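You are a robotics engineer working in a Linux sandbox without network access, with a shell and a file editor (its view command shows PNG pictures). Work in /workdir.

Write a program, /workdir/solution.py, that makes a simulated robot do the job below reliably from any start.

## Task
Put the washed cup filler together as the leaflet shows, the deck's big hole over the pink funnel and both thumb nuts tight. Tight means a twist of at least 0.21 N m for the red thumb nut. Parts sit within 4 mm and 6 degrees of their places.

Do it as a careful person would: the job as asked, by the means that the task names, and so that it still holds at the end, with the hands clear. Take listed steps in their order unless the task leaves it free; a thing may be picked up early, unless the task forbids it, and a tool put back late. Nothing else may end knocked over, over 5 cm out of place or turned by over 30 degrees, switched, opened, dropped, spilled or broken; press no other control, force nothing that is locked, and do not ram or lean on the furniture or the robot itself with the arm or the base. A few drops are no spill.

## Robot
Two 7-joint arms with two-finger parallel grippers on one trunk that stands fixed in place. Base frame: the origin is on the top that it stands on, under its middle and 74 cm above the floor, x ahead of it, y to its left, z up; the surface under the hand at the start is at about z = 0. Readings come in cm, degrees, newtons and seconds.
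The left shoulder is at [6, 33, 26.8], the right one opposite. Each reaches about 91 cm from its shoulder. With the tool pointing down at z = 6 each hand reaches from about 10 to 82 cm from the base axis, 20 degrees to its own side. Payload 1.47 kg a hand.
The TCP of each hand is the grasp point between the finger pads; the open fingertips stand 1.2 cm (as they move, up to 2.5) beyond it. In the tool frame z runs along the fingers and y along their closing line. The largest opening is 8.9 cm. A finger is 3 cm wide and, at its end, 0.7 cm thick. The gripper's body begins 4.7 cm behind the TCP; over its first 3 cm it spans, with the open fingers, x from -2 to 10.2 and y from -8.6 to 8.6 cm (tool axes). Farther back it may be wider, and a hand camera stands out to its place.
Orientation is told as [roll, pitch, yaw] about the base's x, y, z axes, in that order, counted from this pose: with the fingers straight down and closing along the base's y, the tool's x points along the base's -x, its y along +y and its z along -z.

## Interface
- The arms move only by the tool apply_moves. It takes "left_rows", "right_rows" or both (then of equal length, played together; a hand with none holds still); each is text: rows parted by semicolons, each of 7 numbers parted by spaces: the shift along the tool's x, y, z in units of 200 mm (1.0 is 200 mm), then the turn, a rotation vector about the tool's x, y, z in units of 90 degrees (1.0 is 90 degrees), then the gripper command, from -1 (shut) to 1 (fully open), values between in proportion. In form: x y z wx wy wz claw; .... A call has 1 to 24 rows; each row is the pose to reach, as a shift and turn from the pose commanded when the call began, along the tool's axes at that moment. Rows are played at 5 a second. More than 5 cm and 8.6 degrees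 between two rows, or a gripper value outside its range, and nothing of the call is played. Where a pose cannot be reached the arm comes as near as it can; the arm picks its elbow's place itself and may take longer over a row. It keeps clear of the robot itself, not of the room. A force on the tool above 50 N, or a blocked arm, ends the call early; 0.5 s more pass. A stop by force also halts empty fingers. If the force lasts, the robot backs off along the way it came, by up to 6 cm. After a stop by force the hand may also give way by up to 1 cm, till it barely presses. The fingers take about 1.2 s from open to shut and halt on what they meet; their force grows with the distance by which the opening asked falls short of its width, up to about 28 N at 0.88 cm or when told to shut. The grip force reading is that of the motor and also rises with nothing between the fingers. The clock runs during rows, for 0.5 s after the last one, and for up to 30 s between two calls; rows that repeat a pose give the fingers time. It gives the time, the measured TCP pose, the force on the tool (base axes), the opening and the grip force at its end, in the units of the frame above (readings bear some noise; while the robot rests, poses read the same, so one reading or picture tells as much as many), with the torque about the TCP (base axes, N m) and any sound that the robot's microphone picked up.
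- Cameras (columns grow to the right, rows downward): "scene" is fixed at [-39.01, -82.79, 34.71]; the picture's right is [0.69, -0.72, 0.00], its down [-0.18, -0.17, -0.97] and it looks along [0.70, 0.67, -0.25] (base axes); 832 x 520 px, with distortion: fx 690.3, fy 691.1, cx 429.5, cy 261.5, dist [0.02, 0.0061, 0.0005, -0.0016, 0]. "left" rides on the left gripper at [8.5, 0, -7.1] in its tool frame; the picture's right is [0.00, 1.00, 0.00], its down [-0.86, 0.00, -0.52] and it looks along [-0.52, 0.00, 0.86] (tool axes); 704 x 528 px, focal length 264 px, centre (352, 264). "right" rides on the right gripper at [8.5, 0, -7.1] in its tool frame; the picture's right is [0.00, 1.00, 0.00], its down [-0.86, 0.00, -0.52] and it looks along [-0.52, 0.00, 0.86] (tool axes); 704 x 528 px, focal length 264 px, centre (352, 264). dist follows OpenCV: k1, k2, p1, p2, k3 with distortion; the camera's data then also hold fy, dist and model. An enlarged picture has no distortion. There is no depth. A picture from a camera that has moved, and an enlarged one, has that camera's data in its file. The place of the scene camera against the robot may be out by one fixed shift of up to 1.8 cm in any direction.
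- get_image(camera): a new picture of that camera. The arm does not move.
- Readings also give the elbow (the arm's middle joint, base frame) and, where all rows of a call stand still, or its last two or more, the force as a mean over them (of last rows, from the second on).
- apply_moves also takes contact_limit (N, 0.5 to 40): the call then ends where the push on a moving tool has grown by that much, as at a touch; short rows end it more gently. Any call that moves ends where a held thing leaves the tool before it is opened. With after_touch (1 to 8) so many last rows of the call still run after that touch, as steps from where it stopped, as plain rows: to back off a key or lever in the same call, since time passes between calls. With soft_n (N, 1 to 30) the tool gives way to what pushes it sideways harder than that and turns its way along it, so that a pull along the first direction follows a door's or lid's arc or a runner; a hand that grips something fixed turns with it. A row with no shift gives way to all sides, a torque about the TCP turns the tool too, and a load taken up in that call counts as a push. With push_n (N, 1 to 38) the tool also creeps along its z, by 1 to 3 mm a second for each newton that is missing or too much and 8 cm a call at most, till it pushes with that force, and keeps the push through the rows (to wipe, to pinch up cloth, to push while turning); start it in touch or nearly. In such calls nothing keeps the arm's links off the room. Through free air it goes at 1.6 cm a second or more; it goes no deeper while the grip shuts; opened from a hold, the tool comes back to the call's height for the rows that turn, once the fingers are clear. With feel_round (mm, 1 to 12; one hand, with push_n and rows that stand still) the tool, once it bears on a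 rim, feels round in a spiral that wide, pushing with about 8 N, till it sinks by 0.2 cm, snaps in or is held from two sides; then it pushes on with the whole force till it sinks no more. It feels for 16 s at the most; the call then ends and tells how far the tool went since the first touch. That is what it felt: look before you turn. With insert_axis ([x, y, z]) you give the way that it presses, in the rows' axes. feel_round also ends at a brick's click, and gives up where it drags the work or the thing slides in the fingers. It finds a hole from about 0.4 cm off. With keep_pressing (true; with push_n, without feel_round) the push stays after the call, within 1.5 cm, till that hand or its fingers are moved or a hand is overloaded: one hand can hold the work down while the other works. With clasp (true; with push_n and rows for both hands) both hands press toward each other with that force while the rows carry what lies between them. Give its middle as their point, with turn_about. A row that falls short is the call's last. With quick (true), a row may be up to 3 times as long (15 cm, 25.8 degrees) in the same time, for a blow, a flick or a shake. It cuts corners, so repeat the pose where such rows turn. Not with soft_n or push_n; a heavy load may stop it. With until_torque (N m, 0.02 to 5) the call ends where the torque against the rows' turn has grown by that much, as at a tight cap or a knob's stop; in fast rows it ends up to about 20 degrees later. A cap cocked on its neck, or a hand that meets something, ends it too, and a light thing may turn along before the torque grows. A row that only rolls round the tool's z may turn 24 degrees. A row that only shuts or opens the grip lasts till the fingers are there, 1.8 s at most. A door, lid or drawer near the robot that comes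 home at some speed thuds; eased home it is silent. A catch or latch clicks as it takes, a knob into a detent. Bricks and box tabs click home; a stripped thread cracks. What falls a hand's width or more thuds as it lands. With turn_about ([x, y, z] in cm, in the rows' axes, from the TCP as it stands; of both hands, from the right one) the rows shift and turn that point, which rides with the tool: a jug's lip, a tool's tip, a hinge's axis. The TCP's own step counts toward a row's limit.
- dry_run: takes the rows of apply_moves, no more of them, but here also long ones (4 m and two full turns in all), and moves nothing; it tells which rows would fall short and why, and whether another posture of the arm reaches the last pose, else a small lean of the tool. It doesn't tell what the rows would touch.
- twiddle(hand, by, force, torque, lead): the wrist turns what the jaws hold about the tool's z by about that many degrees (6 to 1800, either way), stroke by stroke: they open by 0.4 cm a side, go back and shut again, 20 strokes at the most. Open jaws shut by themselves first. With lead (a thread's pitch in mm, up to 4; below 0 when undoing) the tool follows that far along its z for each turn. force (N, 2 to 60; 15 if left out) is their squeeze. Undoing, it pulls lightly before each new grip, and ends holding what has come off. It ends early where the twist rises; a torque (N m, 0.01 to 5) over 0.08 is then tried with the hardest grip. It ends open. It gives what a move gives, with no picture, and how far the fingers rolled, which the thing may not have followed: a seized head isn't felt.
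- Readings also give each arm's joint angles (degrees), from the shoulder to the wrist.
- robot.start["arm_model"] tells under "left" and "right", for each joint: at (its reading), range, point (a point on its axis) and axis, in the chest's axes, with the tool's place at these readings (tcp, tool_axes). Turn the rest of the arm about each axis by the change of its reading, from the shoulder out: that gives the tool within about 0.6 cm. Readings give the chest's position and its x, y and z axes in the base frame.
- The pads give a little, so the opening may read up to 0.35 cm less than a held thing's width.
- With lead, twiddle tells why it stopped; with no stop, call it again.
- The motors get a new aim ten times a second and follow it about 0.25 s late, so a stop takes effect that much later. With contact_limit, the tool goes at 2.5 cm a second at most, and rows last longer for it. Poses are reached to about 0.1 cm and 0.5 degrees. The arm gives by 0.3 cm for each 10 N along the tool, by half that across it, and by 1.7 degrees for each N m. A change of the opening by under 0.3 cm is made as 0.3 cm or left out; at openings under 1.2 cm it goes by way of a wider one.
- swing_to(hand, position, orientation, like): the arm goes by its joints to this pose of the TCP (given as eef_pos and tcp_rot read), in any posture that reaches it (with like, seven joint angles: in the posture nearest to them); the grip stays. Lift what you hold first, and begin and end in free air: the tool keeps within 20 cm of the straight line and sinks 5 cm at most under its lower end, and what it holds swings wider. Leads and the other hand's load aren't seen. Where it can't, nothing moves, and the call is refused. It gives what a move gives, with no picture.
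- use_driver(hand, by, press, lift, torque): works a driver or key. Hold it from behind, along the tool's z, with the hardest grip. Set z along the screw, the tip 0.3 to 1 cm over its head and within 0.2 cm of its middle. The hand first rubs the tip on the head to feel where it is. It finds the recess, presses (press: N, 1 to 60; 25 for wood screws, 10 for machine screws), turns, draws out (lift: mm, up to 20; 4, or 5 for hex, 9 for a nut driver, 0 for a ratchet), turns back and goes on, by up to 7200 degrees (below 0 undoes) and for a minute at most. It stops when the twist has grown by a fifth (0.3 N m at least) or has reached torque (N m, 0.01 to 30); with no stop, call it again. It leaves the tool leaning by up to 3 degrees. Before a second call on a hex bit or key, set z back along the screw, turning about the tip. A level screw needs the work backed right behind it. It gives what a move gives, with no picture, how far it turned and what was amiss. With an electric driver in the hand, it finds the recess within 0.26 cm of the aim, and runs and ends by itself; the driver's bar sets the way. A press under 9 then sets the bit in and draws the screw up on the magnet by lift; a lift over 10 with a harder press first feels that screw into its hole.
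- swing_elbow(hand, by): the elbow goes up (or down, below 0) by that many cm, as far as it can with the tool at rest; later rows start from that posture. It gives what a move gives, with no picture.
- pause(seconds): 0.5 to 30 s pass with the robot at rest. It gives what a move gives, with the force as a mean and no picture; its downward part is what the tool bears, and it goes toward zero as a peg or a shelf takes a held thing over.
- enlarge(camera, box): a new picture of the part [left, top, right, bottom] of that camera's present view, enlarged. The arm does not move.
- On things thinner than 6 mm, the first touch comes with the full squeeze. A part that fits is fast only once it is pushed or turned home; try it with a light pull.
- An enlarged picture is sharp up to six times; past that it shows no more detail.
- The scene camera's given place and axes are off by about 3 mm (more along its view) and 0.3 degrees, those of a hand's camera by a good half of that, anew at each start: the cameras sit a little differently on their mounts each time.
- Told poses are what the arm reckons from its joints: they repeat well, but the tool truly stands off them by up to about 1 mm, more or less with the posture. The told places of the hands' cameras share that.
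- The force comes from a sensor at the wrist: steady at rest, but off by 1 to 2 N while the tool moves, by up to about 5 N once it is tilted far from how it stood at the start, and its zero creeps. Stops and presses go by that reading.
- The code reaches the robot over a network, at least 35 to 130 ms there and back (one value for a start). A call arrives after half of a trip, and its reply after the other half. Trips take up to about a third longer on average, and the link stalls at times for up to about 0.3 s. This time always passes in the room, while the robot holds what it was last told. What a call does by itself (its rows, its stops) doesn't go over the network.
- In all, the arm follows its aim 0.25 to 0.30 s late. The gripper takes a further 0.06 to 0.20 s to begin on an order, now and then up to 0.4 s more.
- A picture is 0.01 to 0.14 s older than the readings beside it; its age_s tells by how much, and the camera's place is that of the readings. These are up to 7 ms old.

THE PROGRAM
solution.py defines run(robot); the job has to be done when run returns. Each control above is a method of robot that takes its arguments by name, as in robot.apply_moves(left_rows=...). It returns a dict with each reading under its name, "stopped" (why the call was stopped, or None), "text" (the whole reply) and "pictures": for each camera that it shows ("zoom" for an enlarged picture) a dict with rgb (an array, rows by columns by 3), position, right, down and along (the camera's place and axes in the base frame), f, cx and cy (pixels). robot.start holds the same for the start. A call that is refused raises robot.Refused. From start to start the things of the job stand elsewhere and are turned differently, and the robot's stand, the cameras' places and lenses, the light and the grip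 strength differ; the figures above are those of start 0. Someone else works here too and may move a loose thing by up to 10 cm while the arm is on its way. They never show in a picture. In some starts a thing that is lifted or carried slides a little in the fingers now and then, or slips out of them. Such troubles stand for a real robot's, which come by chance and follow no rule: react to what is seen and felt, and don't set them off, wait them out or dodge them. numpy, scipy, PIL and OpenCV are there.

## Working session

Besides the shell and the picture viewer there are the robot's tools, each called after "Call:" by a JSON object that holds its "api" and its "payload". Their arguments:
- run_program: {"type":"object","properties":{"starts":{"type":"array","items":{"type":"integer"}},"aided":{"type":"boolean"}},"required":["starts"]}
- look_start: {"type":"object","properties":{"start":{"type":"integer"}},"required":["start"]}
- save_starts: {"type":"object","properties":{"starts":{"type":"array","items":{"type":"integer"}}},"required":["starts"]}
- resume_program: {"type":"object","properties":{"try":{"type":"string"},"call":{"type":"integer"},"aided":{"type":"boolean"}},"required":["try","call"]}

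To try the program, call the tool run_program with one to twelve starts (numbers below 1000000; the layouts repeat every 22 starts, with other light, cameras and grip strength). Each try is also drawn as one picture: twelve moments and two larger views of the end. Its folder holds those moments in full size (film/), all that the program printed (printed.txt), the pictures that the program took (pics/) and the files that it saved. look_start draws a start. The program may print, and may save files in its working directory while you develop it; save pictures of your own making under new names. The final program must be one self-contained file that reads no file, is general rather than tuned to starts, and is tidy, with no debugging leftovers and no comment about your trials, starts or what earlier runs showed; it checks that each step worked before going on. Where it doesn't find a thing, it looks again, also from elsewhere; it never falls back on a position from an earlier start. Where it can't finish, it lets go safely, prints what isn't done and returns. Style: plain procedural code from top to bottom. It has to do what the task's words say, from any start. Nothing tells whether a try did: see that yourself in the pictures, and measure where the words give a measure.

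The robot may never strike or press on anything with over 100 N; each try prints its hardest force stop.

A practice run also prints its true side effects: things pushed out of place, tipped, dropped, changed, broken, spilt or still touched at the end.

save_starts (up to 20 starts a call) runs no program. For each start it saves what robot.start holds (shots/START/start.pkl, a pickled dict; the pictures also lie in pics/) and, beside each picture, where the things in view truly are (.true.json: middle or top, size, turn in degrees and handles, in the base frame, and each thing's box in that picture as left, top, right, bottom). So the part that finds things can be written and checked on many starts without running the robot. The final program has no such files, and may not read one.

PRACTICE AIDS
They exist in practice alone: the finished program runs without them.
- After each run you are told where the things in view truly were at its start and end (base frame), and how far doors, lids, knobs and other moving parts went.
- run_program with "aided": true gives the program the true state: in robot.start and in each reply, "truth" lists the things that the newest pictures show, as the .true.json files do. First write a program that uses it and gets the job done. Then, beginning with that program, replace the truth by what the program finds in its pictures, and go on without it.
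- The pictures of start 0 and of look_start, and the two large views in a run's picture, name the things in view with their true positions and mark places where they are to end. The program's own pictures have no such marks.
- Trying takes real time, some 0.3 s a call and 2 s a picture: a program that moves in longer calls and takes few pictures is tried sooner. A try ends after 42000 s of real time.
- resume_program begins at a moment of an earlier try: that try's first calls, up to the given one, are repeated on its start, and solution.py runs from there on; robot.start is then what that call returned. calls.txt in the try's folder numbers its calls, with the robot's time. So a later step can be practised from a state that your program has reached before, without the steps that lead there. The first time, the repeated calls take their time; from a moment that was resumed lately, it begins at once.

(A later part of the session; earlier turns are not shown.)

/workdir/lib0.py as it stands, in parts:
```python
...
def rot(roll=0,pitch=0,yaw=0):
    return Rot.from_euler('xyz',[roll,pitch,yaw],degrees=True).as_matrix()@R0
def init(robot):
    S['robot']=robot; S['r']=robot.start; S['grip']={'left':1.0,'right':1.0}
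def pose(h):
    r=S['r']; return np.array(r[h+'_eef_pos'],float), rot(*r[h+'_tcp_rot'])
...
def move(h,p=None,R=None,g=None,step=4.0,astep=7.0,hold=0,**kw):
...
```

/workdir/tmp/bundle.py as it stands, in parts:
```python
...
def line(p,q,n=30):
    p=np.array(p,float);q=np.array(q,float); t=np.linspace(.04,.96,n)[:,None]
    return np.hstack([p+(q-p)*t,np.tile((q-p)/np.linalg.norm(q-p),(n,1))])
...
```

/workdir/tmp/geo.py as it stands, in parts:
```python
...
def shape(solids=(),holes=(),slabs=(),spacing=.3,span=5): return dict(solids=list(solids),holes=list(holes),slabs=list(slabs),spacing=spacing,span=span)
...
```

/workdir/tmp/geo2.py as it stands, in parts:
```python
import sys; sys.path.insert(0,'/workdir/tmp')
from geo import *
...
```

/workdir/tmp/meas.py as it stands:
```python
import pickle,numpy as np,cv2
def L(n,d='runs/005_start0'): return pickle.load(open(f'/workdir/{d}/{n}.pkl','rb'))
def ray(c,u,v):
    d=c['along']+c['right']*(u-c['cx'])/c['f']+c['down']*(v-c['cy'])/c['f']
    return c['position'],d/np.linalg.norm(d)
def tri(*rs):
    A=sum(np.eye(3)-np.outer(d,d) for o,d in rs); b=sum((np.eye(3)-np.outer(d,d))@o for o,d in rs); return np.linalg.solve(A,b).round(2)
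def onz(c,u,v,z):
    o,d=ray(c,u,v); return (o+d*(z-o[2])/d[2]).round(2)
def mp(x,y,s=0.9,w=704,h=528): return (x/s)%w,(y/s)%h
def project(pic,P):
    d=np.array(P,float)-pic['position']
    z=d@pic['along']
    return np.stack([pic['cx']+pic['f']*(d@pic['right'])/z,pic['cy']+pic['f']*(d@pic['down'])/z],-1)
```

```bash
cd /workdir; python3 - <<'EOF'
import sys; sys.path.insert(0,'/workdir/tmp')
from meas import *
ims=[]
for k in range(4):
    p=L('g%d'%k,'runs/008_start8'); t,R=p['tcp']; print(p['w'])
    S=34
    a=np.arange(-12,12,1/S) if k>=2 else np.arange(-8,8,1/S); b=np.arange(-16,4,1/S)
    A,B=np.meshgrid(a,b)
    P=t+A[...,None]*R[:,1 if k<2 else 0]+B[...,None]*R[:,2]
    u=project(p,P).astype(np.float32)
    im=cv2.remap(p['rgb'][...,::-1],u[...,0],u[...,1],cv2.INTER_CUBIC)
    im=(255*(im/255.)**.6).astype(np.uint8)
    for v in range(int(a[0]),int(a[-1])+1):
        x=int((v-a[0])*S); cv2.line(im,(x,0),(x,im.shape[0]),(0,255,255) if v%5==0 else (0,140,140),1) if v%1==0 else 0; cv2.putText(im,str(v),(x+1,12),0,.4,(0,0,255))
    for v in range(-16,4):
        y=int((v+16)*S); cv2.line(im,(0,y),(im.shape[1],y),(0,255,255) if v%5==0 else (0,140,140),1); cv2.putText(im,str(v),(1,y+12),0,.4,(0,0,255))
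    ims.append(im)
cv2.imwrite('tmp/m1.png',np.hstack(ims[:3]))
EOF
```

```text
4.45
2.03
2.03
8.89
```

View /workdir/tmp/m1.png

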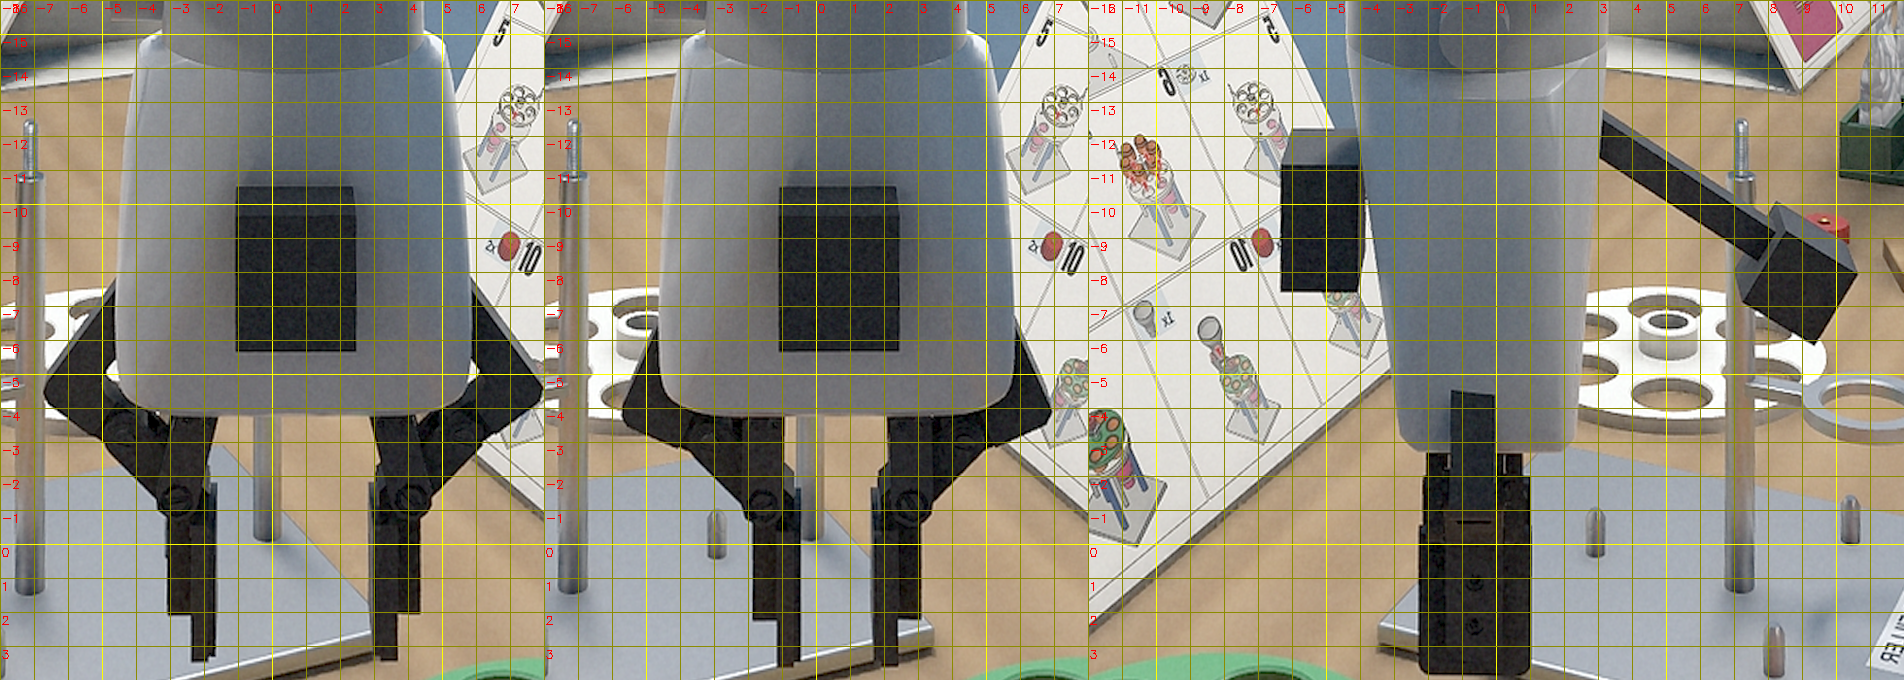

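```bash
cd /workdir; cat > tmp/main.py <<'EOF'
import time
def dry(h,poses):
    p0,Rc=pose(h); rows=[]
    for p,R in poses:
        rows.append(list(Rc.T@(np.array(p)-p0)/20)+list(Rot.from_matrix(Rc.T@R).as_rotvec(degrees=True)/90)+[0.2])
    return S['robot'].dry_run(**{h+'_rows':';'.join(' '.join('%.5f'%v for v in x) for x in rows)})
def run(robot):
    init(robot)
    move('left',[40,35,40])
    first=True
    for turn in (60,90,135,180,225,270):
        cur=pose('right')
        for t in np.linspace(0 if first else last,turn,4)[1:]:
            move('right',[38,-33,30],rot(0,0,-t))
        first=False; last=turn
        print('turn',turn,S['r']['right_joint angles'])
        for lean in (0,15,30):
            R=Rot.from_euler('y',lean,degrees=True).as_matrix()@rot(0,0,-turn)
            out=[]
            for r in (11,13,15,17,19,21):
                t0=time.time()
                q=dry('right',[([32,-33,16],R),([6+r,-33,12],R),([6+r,-33,3.7],R)])
                print('  lean',lean,'r',r,q['text'][:330].replace('\n',' | '))
    print(q.keys())
    for box in ([0,0,704,528],):
        z=robot.enlarge(camera='right',box=box); print(z['text'],{k:v for k,v in z['pictures']['zoom'].items() if k!='rgb'})
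EOF
cat lib0.py tmp/main.py > solution.py
```

```text
(no output)
```

Call:
{"api": "run_program", "payload": {"starts": [0]}}

```text
start 0: the program ran to its end; ended at 35 s after 128 calls; force stops 0; side effects: none; picture: runs/009_start0/film.png
truly, at the start (base frame, cm): filler frame middle [29.4, -13.0, 9.9], turned -90.0 degrees; filler funnel middle [49.1, 25.9, 2.6], turned -72.0 degrees; filler leg middle [18.1, 25.9, 7.2], turned -107.0 degrees; filler leg middle [22.3, 24.6, 7.2], turned -107.0 degrees; filler leg middle [26.5, 23.3, 7.2], turned -107.0 degrees; filler deck middle [24.3, 8.5, 1.3], turned -50.0 degrees; cup wheel middle [43.0, 9.0, 1.1], turned -78.0 degrees; portion tube middle [17.3, -31.9, 1.4], turned -117.0 degrees; portion tube middle [20.1, -41.8, 1.4], turned -96.0 degrees; portion tube middle [24.5, -27.5, 1.4], turned -82.0 degrees; portion tube middle [25.7, -35.3, 1.4], turned -95.0 degrees; portion tube middle [27.7, -41.8, 1.4], turned -90.0 degrees; cover wheel middle [41.0, -32.6, 1.0], turned -65.0 degrees; hopper bridge middle [24.1, -51.3, 0.5], turned -72.0 degrees; filler hopper middle [44.1, -49.6, 4.9], turned -94.0 degrees; red thumb nut middle [38.3, 21.7, 0.8], turned 92.0 degrees
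truly, at the end (base frame, cm): filler frame middle [29.4, -13.0, 9.9], turned -90.0 degrees; filler funnel middle [49.1, 25.9, 2.6], turned -72.0 degrees; filler leg middle [18.1, 25.9, 7.2], turned -107.0 degrees; filler leg middle [22.3, 24.6, 7.2], turned -107.0 degrees; filler leg middle [26.5, 23.3, 7.2], turned -107.0 degrees; filler deck middle [24.3, 8.5, 1.3], turned -50.0 degrees; cup wheel middle [43.0, 9.0, 1.1], turned -78.0 degrees; portion tube middle [12.8, -24.7, 1.4], turned -109.0 degrees; portion tube middle [17.3, -31.9, 1.4], turned -117.0 degrees; portion tube middle [20.1, -41.8, 1.4], turned -96.0 degrees; portion tube middle [24.5, -27.5, 1.4], turned -82.0 degrees; portion tube middle [25.7, -35.3, 1.4], turned -95.0 degrees; portion tube middle [27.7, -41.8, 1.4], turned -90.0 degrees; cover wheel middle [41.0, -32.6, 1.0], turned -65.0 degrees; hopper bridge middle [24.1, -51.3, 0.5], turned -72.0 degrees; filler hopper middle [44.1, -49.6, 4.9], turned -94.0 degrees
rom here)
  lean 30 r 13 every row is in reach
  lean 30 r 15 every row is in reach
  lean 30 r 17 every row is in reach
  lean 30 r 19 every row is in reach
  lean 30 r 21 every row is in reach
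turn 270 [2.0, -31.5, -1.6, 134.0, -0.8, 77.2, 91.0]
  lean 0 r 11 right hand would fall short: row 2, 3 (row 2: the arm would meet the robot's body; short by 4.9 cm and 0.0 degrees; no clear posture reaches the last pose from here)
  lean 0 r 13 right hand would fall short: row 2, 3 (row 2: the arm would meet the robot's body; short by 2.8 cm and 0.0 degrees; no clear posture reaches the last pose from here)
  lean 0 r 15 right hand would fall short: row 2, 3 (row 2: the arm would meet the robot's body; short by 0.7 cm and 0.0 degrees; no clear posture reaches the last pose from here; it does with the tool turned by [-11.0, 11.0, 0.0] degrees about the base axes)
  lean 0 r 17 every row is in reach
  lean 0 r 19 every row is in reach
  lean 0 r 21 every row is in reach
  lean 15 r 11 right hand would fall short: row 2, 3 (row 2: the arm would meet the robot's body; short by 2.4 cm and 0.0 degrees; no clear posture reaches the last pose from here)
  lean 15 r 13 right hand would fall short: row 2, 3 (row 2: the arm would meet the robot's body; short by 0.6 cm and 0.0 degrees; no clear posture reaches the last pose from here; it does with the tool turned by [0.0, 30.0, 0.0] degrees about the base axes)
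  lean 15 r 15 every row is in reach
  lean 15 r 17 every row is in reach
  lean 15 r 19 every row is in reach
  lean 15 r 21 every row is in reach
  lean 30 r 11 right hand would fall short: row 2, 3 (row 2: the arm would meet the robot's body; short by 1.7 cm and 0.0 degrees; no clear posture reaches the last pose from here)
  lean 30 r 13 right hand would fall short: row 3 (row 3: the arm would meet the robot's body; short by 4.2 cm and 0.0 degrees; no clear posture reaches the last pose from here; it does with the tool turned by [0.0, 15.0, 0.0] degrees about the base axes)
  lean 30 r 15 every row is in reach
  lean 30 r 17 every row is in reach
  lean 30 r 19 every row is in reach
  lean 30 r 21 every row is in reach
dict_keys(['stopped', 'text', 'every row is in reach', 'pictures'])
1.00 times; it has an f, cx and cy of its own {'position': array([ 37.97, -41.68,  36.96]), 'right': array([-1.0e+00,  7.0e-04, -5.3e-03]), 'down': array([-0.002 ,  0.8557,  0.5175]), 'along': array([ 0.0049,  0.5175, -0.8556]), 'f': 263.5, 'cx': 352.0, 'cy': 264.0, 'age_s': 0.029}
```

```bash
cd /workdir; cut -c1-260 runs/009_start0/printed.txt | awk 'NR<=20'; cut -c1-110 runs/009_start0/printed.txt | awk 'NR>20'
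```

```text
turn 60 [51.3, -42.0, -37.1, 132.4, -24.0, 83.9, -95.2]
  lean 0 r 11 right hand would fall short: row 2, 3 (row 2: the arm would meet the robot's body; short by 2.3 cm and 0.0 degrees; no clear posture reaches the last pose from here)
  lean 0 r 13 right hand would fall short: row 2, 3 (row 2: the arm would meet the robot's body; short by 0.6 cm and 0.0 degrees; no clear posture reaches the last pose from here)
  lean 0 r 15 right hand would fall short: row 3 (row 3: joint 2, 4 at its end (1 is at the shoulder); short by 4.9 cm and 0.0 degrees; another posture of the arm reaches the last pose)
  lean 0 r 17 every row is in reach
  lean 0 r 19 every row is in reach
  lean 0 r 21 every row is in reach
  lean 15 r 11 right hand would fall short: row 2, 3 (row 2: the arm would meet the robot's body; short by 1.6 cm and 0.0 degrees; no clear posture reaches the last pose from here)
  lean 15 r 13 right hand would fall short: row 3 (row 3: the arm would meet the robot's body; short by 5.6 cm and 0.0 degrees; no clear posture reaches the last pose from here; it does with the tool turned by [-15.0, 26.0, 4.0] degrees about the base axes)
  lean 15 r 15 every row is in reach
  lean 15 r 17 every row is in reach
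  lean 15 r 19 every row is in reach
  lean 15 r 21 every row is in reach
  lean 30 r 11 right hand would fall short: row 2, 3 (row 2: the arm would meet the robot's body; short by 1.3 cm and 0.0 degrees; no clear posture reaches the last pose from here)
  lean 30 r 13 right hand would fall short: row 3 (row 3: the arm would meet the robot's body; short by 4.2 cm and 0.0 degrees; no clear posture reaches the last pose from here; it does with the tool turned by [-7.0, 13.0, 4.0] degrees about the base axes)
  lean 30 r 15 every row is in reach
  lean 30 r 17 every row is in reach
  lean 30 r 19 every row is in reach
  lean 30 r 21 every row is in reach
turn 90 [44.1, -38.8, -32.6, 132.9, -20.1, 81.9, -69.3]
  lean 0 r 11 right hand would fall short: row 2, 3 (row 2: the arm would meet the robot's body; short by 4.9 
  lean 0 r 13 right hand would fall short: row 2, 3 (row 2: the arm would meet the robot's body; short by 2.8 
  lean 0 r 15 right hand would fall short: row 2, 3 (row 2: the arm would meet the robot's body; short by 0.7 
  lean 0 r 17 every row is in reach
  lean 0 r 19 every row is in reach
  lean 0 r 21 every row is in reach
  lean 15 r 11 right hand would fall short: row 2, 3 (row 2: the arm would meet the robot's body; short by 2.4
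  lean 15 r 13 right hand would fall short: row 2, 3 (row 2: the arm would meet the robot's body; short by 0.4
  lean 15 r 15 every row is in reach
  lean 15 r 17 every row is in reach
  lean 15 r 19 every row is in reach
  lean 15 r 21 every row is in reach
  lean 30 r 11 right hand would fall short: row 2, 3 (row 2: the arm would meet the robot's body; short by 1.7
  lean 30 r 13 right hand would fall short: row 3 (row 3: the arm would meet the robot's body; short by 4.2 cm
  lean 30 r 15 every row is in reach
  lean 30 r 17 every row is in reach
  lean 30 r 19 every row is in reach
  lean 30 r 21 every row is in reach
turn 135 [32.1, -35.0, -24.3, 133.5, -14.2, 79.4, -30.5]
  lean 0 r 11 right hand would fall short: row 2, 3 (row 2: joint 2, 4 at its end (1 is at the shoulder); shor
  lean 0 r 13 right hand would fall short: row 3 (row 3: joint 2, 4 at its end (1 is at the shoulder); short b
  lean 0 r 15 right hand would fall short: row 3 (row 3: joint 2, 4 at its end (1 is at the shoulder); short b
  lean 0 r 17 every row is in reach
  lean 0 r 19 every row is in reach
  lean 0 r 21 every row is in reach
  lean 15 r 11 right hand would fall short: row 2, 3 (row 2: the arm would meet the robot's body; short by 0.5
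  lean 15 r 13 every row is in reach
  lean 15 r 15 every row is in reach
  lean 15 r 17 every row is in reach
  lean 15 r 19 every row is in reach
  lean 15 r 21 every row is in reach
  lean 30 r 11 right hand would fall short: row 2, 3 (row 2: the arm would meet the robot's body; short by 0.4
  lean 30 r 13 every row is in reach
  lean 30 r 15 every row is in reach
  lean 30 r 17 every row is in reach
  lean 30 r 19 every row is in reach
  lean 30 r 21 every row is in reach
turn 180 [22.1, -33.2, -17.1, 133.8, -9.4, 78.2, 9.4]
  lean 0 r 11 right hand would fall short: row 2, 3 (row 2: the arm would meet the robot's body; short by 1.8 
  lean 0 r 13 right hand would fall short: row 3 (row 3: joint 2, 4 at its end (1 is at the shoulder); short b
  lean 0 r 15 right hand would fall short: row 3 (row 3: joint 2, 4 at its end (1 is at the shoulder); short b
  lean 0 r 17 every row is in reach
  lean 0 r 19 every row is in reach
  lean 0 r 21 every row is in reach
  lean 15 r 11 every row is in reach
  lean 15 r 13 every row is in reach
  lean 15 r 15 every row is in reach
  lean 15 r 17 every row is in reach
  lean 15 r 19 every row is in reach
  lean 15 r 21 every row is in reach
  lean 30 r 11 every row is in reach
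  lean 30 r 13 every row is in reach
  lean 30 r 15 every row is in reach
  lean 30 r 17 every row is in reach
  lean 30 r 19 every row is in reach
  lean 30 r 21 every row is in reach
turn 225 [12.7, -31.5, -9.9, 133.5, -5.3, 77.9, 50.5]
  lean 0 r 11 right hand would fall short: row 2, 3 (row 2: joint 2, 4 at its end (1 is at the shoulder); shor
  lean 0 r 13 right hand would fall short: row 3 (row 3: joint 2, 4 at its end (1 is at the shoulder); short b
  lean 0 r 15 right hand would fall short: row 3 (row 3: joint 2, 4 at its end (1 is at the shoulder); short b
  lean 0 r 17 right hand would fall short: row 3 (row 3: joint 2, 4 at its end (1 is at the shoulder); short b
  lean 0 r 19 every row is in reach
  lean 0 r 21 every row is in reach
  lean 15 r 11 right hand would fall short: row 2, 3 (row 2: the arm would meet the robot's body; short by 0.8
  lean 15 r 13 every row is in reach
  lean 15 r 15 every row is in reach
  lean 15 r 17 every row is in reach
  lean 15 r 19 every row is in reach
  lean 15 r 21 every row is in reach
  lean 30 r 11 right hand would fall short: row 2, 3 (row 2: the arm would meet the robot's body; short by 0.6
  lean 30 r 13 every row is in reach
  lean 30 r 15 every row is in reach
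  lean 30 r 17 every row is in reach
  lean 30 r 19 every row is in reach
  lean 30 r 21 every row is in reach
turn 270 [2.0, -31.5, -1.6, 134.0, -0.8, 77.2, 91.0]
  lean 0 r 11 right hand would fall short: row 2, 3 (row 2: the arm would meet the robot's body; short by 4.9 
  lean 0 r 13 right hand would fall short: row 2, 3 (row 2: the arm would meet the robot's body; short by 2.8 
  lean 0 r 15 right hand would fall short: row 2, 3 (row 2: the arm would meet the robot's body; short by 0.7 
  lean 0 r 17 every row is in reach
  lean 0 r 19 every row is in reach
  lean 0 r 21 every row is in reach
  lean 15 r 11 right hand would fall short: row 2, 3 (row 2: the arm would meet the robot's body; short by 2.4
  lean 15 r 13 right hand would fall short: row 2, 3 (row 2: the arm would meet the robot's body; short by 0.6
  lean 15 r 15 every row is in reach
  lean 15 r 17 every row is in reach
  lean 15 r 19 every row is in reach
  lean 15 r 21 every row is in reach
  lean 30 r 11 right hand would fall short: row 2, 3 (row 2: the arm would meet the robot's body; short by 1.7
  lean 30 r 13 right hand would fall short: row 3 (row 3: the arm would meet the robot's body; short by 4.2 cm
  lean 30 r 15 every row is in reach
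  lean 30 r 17 every row is in reach
  lean 30 r 19 every row is in reach
  lean 30 r 21 every row is in reach
dict_keys(['stopped', 'text', 'every row is in reach', 'pictures'])
1.00 times; it has an f, cx and cy of its own {'position': array([ 37.97, -41.68,  36.96]), 'right': array([-1
```

```bash
cd /workdir && ls -la . src tmp runs shots shots/0 && cat lib0.py && cat src/20_edges.py && nproc && free -g && python3 -c "import cv2,scipy,numpy;print(cv2.__version__,scipy.__version__,numpy.__version__)"
```

```text
.:
total 40
drwxr-xr-x  8 agent agent 4096 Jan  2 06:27 .
drwxr-xr-x 22 root  root  4096 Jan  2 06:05 ..
-rw-r--r--  1 agent agent 2029 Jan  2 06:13 lib0.py
drwxr-xr-x  2 agent agent 4096 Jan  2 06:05 pics
drwxr-xr-x 10 agent agent 4096 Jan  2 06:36 runs
drwxr-xr-x 14 agent agent 4096 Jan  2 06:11 shots
-rw-r--r--  1 agent agent 3207 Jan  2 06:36 solution.py
drwxr-xr-x  2 agent agent 4096 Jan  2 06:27 src
drwxr-xr-x  3 agent agent 4096 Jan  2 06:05 start0
drwxr-xr-x  2 agent agent 4096 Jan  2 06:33 tmp

runs:
total 40
drwxr-xr-x 10 agent agent 4096 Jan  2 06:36 .
drwxr-xr-x  8 agent agent 4096 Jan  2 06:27 ..
drwxr-xr-x  4 agent agent 4096 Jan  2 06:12 002_start0
drwxr-xr-x  4 agent agent 4096 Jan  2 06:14 003_start0
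drwxr-xr-x  4 agent agent 4096 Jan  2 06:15 004_start0
drwxr-xr-x  4 agent agent 4096 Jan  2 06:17 005_start0
drwxr-xr-x  4 agent agent 4096 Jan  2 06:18 006_start8
drwxr-xr-x  4 agent agent 4096 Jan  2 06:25 007_start0
drwxr-xr-x  4 agent agent 4096 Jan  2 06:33 008_start8
drwxr-xr-x  4 agent agent 4096 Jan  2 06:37 009_start0

shots:
total 56
drwxr-xr-x 14 agent agent 4096 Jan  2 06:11 .
drwxr-xr-x  8 agent agent 4096 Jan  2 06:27 ..
drwxr-xr-x  3 agent agent 4096 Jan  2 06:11 0
drwxr-xr-x  3 agent agent 4096 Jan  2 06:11 1
drwxr-xr-x  3 agent agent 4096 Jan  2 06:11 10
drwxr-xr-x  3 agent agent 4096 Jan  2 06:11 11
drwxr-xr-x  3 agent agent 4096 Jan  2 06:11 2
drwxr-xr-x  3 agent agent 4096 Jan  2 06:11 3
drwxr-xr-x  3 agent agent 4096 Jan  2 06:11 4
drwxr-xr-x  3 agent agent 4096 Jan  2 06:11 5
drwxr-xr-x  3 agent agent 4096 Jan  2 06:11 6
drwxr-xr-x  3 agent agent 4096 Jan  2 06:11 7
drwxr-xr-x  3 agent agent 4096 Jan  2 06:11 8
drwxr-xr-x  3 agent agent 4096 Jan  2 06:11 9

shots/0:
total 3464
drwxr-xr-x  3 agent agent    4096 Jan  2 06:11 .
drwxr-xr-x 14 agent agent    4096 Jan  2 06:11 ..
drwxr-xr-x  2 agent agent    4096 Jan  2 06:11 pics
-rw-r--r--  1 agent agent 3532907 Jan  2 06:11 start.pkl

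src:
total 12
drwxr-xr-x 2 agent agent 4096 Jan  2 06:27 .
drwxr-xr-x 8 agent agent 4096 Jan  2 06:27 ..
-rw-r--r-- 1 agent agent 3436 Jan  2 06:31 20_edges.py

tmp:
total 17236
drwxr-xr-x 2 agent agent    4096 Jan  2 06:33 .
drwxr-xr-x 8 agent agent    4096 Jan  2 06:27 ..
-rw-r--r-- 1 agent agent 1554976 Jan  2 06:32 b.png
-rw-r--r-- 1 agent agent    3415 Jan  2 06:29 bundle.py
-rw-r--r-- 1 agent agent 1193657 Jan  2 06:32 d.png
-rw-r--r-- 1 agent agent 1438456 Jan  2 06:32 f.png
-rw-r--r-- 1 agent agent    2433 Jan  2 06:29 geo.py
-rw-r--r-- 1 agent agent    2569 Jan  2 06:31 geo2.py
-rw-r--r-- 1 agent agent     932 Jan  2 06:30 geo3.py
-rw-r--r-- 1 agent agent 1978421 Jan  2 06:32 h.png
-rw-r--r-- 1 agent agent 1176092 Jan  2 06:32 l.png
-rw-r--r-- 1 agent agent 2070800 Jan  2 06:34 m1.png
-rw-r--r-- 1 agent agent 3159051 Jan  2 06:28 m2.png
-rw-r--r-- 1 agent agent 2413712 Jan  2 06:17 m3.png
-rw-r--r-- 1 agent agent    1178 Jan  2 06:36 main.py
-rw-r--r-- 1 agent agent     713 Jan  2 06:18 meas.py
-rw-r--r-- 1 agent agent     563 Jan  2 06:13 mont.py
-rw-r--r-- 1 agent agent 1039687 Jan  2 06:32 n.png
-rw-r--r-- 1 agent agent    1484 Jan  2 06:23 prof.py
-rw-r--r-- 1 agent agent 1557842 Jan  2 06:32 t.png
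import numpy as np, cv2, math
from scipy.spatial.transform import Rotation as Rot
R0=np.diag([-1.,1.,-1.])
S={}
def rot(roll=0,pitch=0,yaw=0):
    return Rot.from_euler('xyz',[roll,pitch,yaw],degrees=True).as_matrix()@R0
def init(robot):
    S['robot']=robot; S['r']=robot.start; S['grip']={'left':1.0,'right':1.0}
def pose(h):
    r=S['r']; return np.array(r[h+'_eef_pos'],float), rot(*r[h+'_tcp_rot'])
def call(name,**kw):
    r=getattr(S['robot'],name)(**kw)
    if 'left_eef_pos' in r: S['r']=r
    return r
def move(h,p=None,R=None,g=None,step=4.0,astep=7.0,hold=0,**kw):
    p0,Rc=pose(h)
    p=p0 if p is None else np.array(p,float); R=Rc if R is None else R
    if g is not None: S['grip'][h]=g
    while True:
        p0,Rc=pose(h)
        d=Rc.T@(p-p0); w=Rot.from_matrix(Rc.T@R).as_rotvec(degrees=True)
        n=max(1,int(math.ceil(max(np.linalg.norm(d)/step,np.linalg.norm(w)/astep))))
        m=min(n,24-hold)
        rows=[list(d*k/n/20)+list(w*k/n/90)+[S['grip'][h]] for k in range(1,m+1)]
        rows+= [rows[-1]]*hold
        r=call('apply_moves',**{h+'_rows':';'.join(' '.join('%.5f'%v for v in x) for x in rows)},**kw)
        if m==n or r['stopped']: return r
def project(pic,P):
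    d=np.array(P,float)-pic['position']
    z=d@pic['along']
    return np.stack([pic['cx']+pic['f']*(d@pic['right'])/z,pic['cy']+pic['f']*(d@pic['down'])/z],-1)
def cam(h):
    p,R=pose(h)
    return dict(position=p+R@np.array([8.5,0,-7.1]),right=R@np.array([0,1.,0]),down=R@np.array([-.856,0,-.5175]),along=R@np.array([-.5175,0,.856]),f=264.,cx=352.,cy=264.)
def zoom(h,P,rad):
    c=cam(h); u=project(c,P); z=(np.array(P)-c['position'])@c['along']
    s=max(rad*264/z,44)
    box=[int(u[0]-s*4/3),int(u[1]-s),int(u[0]+s*4/3),int(u[1]+s)]
    box=[max(0,box[0]),max(0,box[1]),min(704,box[2]),min(528,box[3])]
    return call('enlarge',camera=h,box=box)['pictures']['zoom']
def aim(h,P,dist,R):
    # put camera axis on P at dist
    al=R@np.array([-.5175,0,.856]); c=np.array(P)-al*dist
    return c-R@np.array([8.5,0,-7.1])
# ---------------------------------------------------------------- edges of a shape, as a camera sees them

def inside(shape, points, slack=0.012):
    """Which points (in the shape's own frame) lie within its material."""
    x, y, z = points[..., 0], points[..., 1], points[..., 2]
    filled = np.zeros(x.shape, bool)
    for cx, cy, profile in shape['solids']:
        radius = np.interp(z, profile[:, 1], profile[:, 0], left=0, right=0)
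        filled |= np.hypot(x - cx, y - cy) < radius - slack
    for corners, profile in shape['slabs']:
        inset = np.interp(z, profile[:, 1], profile[:, 0], left=np.inf, right=np.inf)
        within = np.ones(x.shape, bool)
        for a, b in zip(corners, np.roll(corners, -1, 0)):
            along = (b - a) / np.linalg.norm(b - a)
            within &= along[0] * (y - a[1]) - along[1] * (x - a[0]) > inset + slack
        filled |= within
    for cx, cy, profile in shape['holes']:
        radius = np.interp(z, profile[:, 1], profile[:, 0], left=-1, right=-1)
        filled &= np.hypot(x - cx, y - cy) > radius + slack
    return filled


def segment(a, b, spacing):
    """Points along a straight edge, each with the edge's direction."""
    a, b = np.array(a, float), np.array(b, float)
    length = np.linalg.norm(b - a)
    count = max(3, int(length / spacing))
    share = ((np.arange(count) + 0.5) / count)[:, None]
    return np.hstack([a + (b - a) * share, np.tile((b - a) / length, (count, 1))])


def circle(cx, cy, z, radius, spacing):
    """Points round a level circle, each with the edge's direction."""
    angle = np.linspace(0, 2 * np.pi, max(24, int(2 * np.pi * radius / spacing)), endpoint=False)
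    cos, sin = np.cos(angle), np.sin(angle)
    return np.stack([cx + radius * cos, cy + radius * sin, z + 0 * cos, -sin, cos, 0 * cos], 1)


def all_edges(shape, eye):
    """Every rim of the shape, and the flanks of its round pieces as seen from the eye."""
    spacing = shape['spacing']
    edges = []
    for cx, cy, profile in shape['solids'] + shape['holes']:
        edges += [circle(cx, cy, z, radius, spacing) for radius, z in profile]
    for cx, cy, profile in shape['solids']:
        away = math.hypot(eye[0] - cx, eye[1] - cy)
        toward = math.atan2(eye[1] - cy, eye[0] - cx)
        for (r0, z0), (r1, z1) in zip(profile[:-1], profile[1:]):
            if z1 - z0 < 1.0:
                continue
            at_eye = r0 + (r1 - r0) * (eye[2] - z0) / (z1 - z0)
            if abs(at_eye) < 0.9 * away:
                for side in (-1, 1):
                    a = toward + side * math.acos(at_eye / away)
                    edges.append(segment([cx + r0 * math.cos(a), cy + r0 * math.sin(a), z0],
                                         [cx + r1 * math.cos(a), cy + r1 * math.sin(a), z1], spacing))
    for corners, profile in shape['slabs']:
        for inset, z in profile:
            outline = corners - inset * np.sign(corners)
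            edges += [segment([*a, z], [*b, z], spacing) for a, b in zip(outline, np.roll(outline, -1, 0))]
    return np.vstack(edges)


def hidden(shape, points, eye):
    """Which points the shape hides from the eye (both in the shape's frame)."""
    toward = eye - points
    toward /= np.linalg.norm(toward, axis=1)[:, None]
    steps = np.concatenate([[0.04, 0.08, 0.15, 0.25, 0.4], np.arange(0.6, shape['span'], 0.4)])
    return inside(shape, points[:, None] + toward[:, None] * steps[:, None]).any(1)
2
               total        used        free      shared  buff/cache   available
Mem:               3           0           3           0           0           3
Swap:              0           0           0
4.12.0 1.16.1 2.3.5
```

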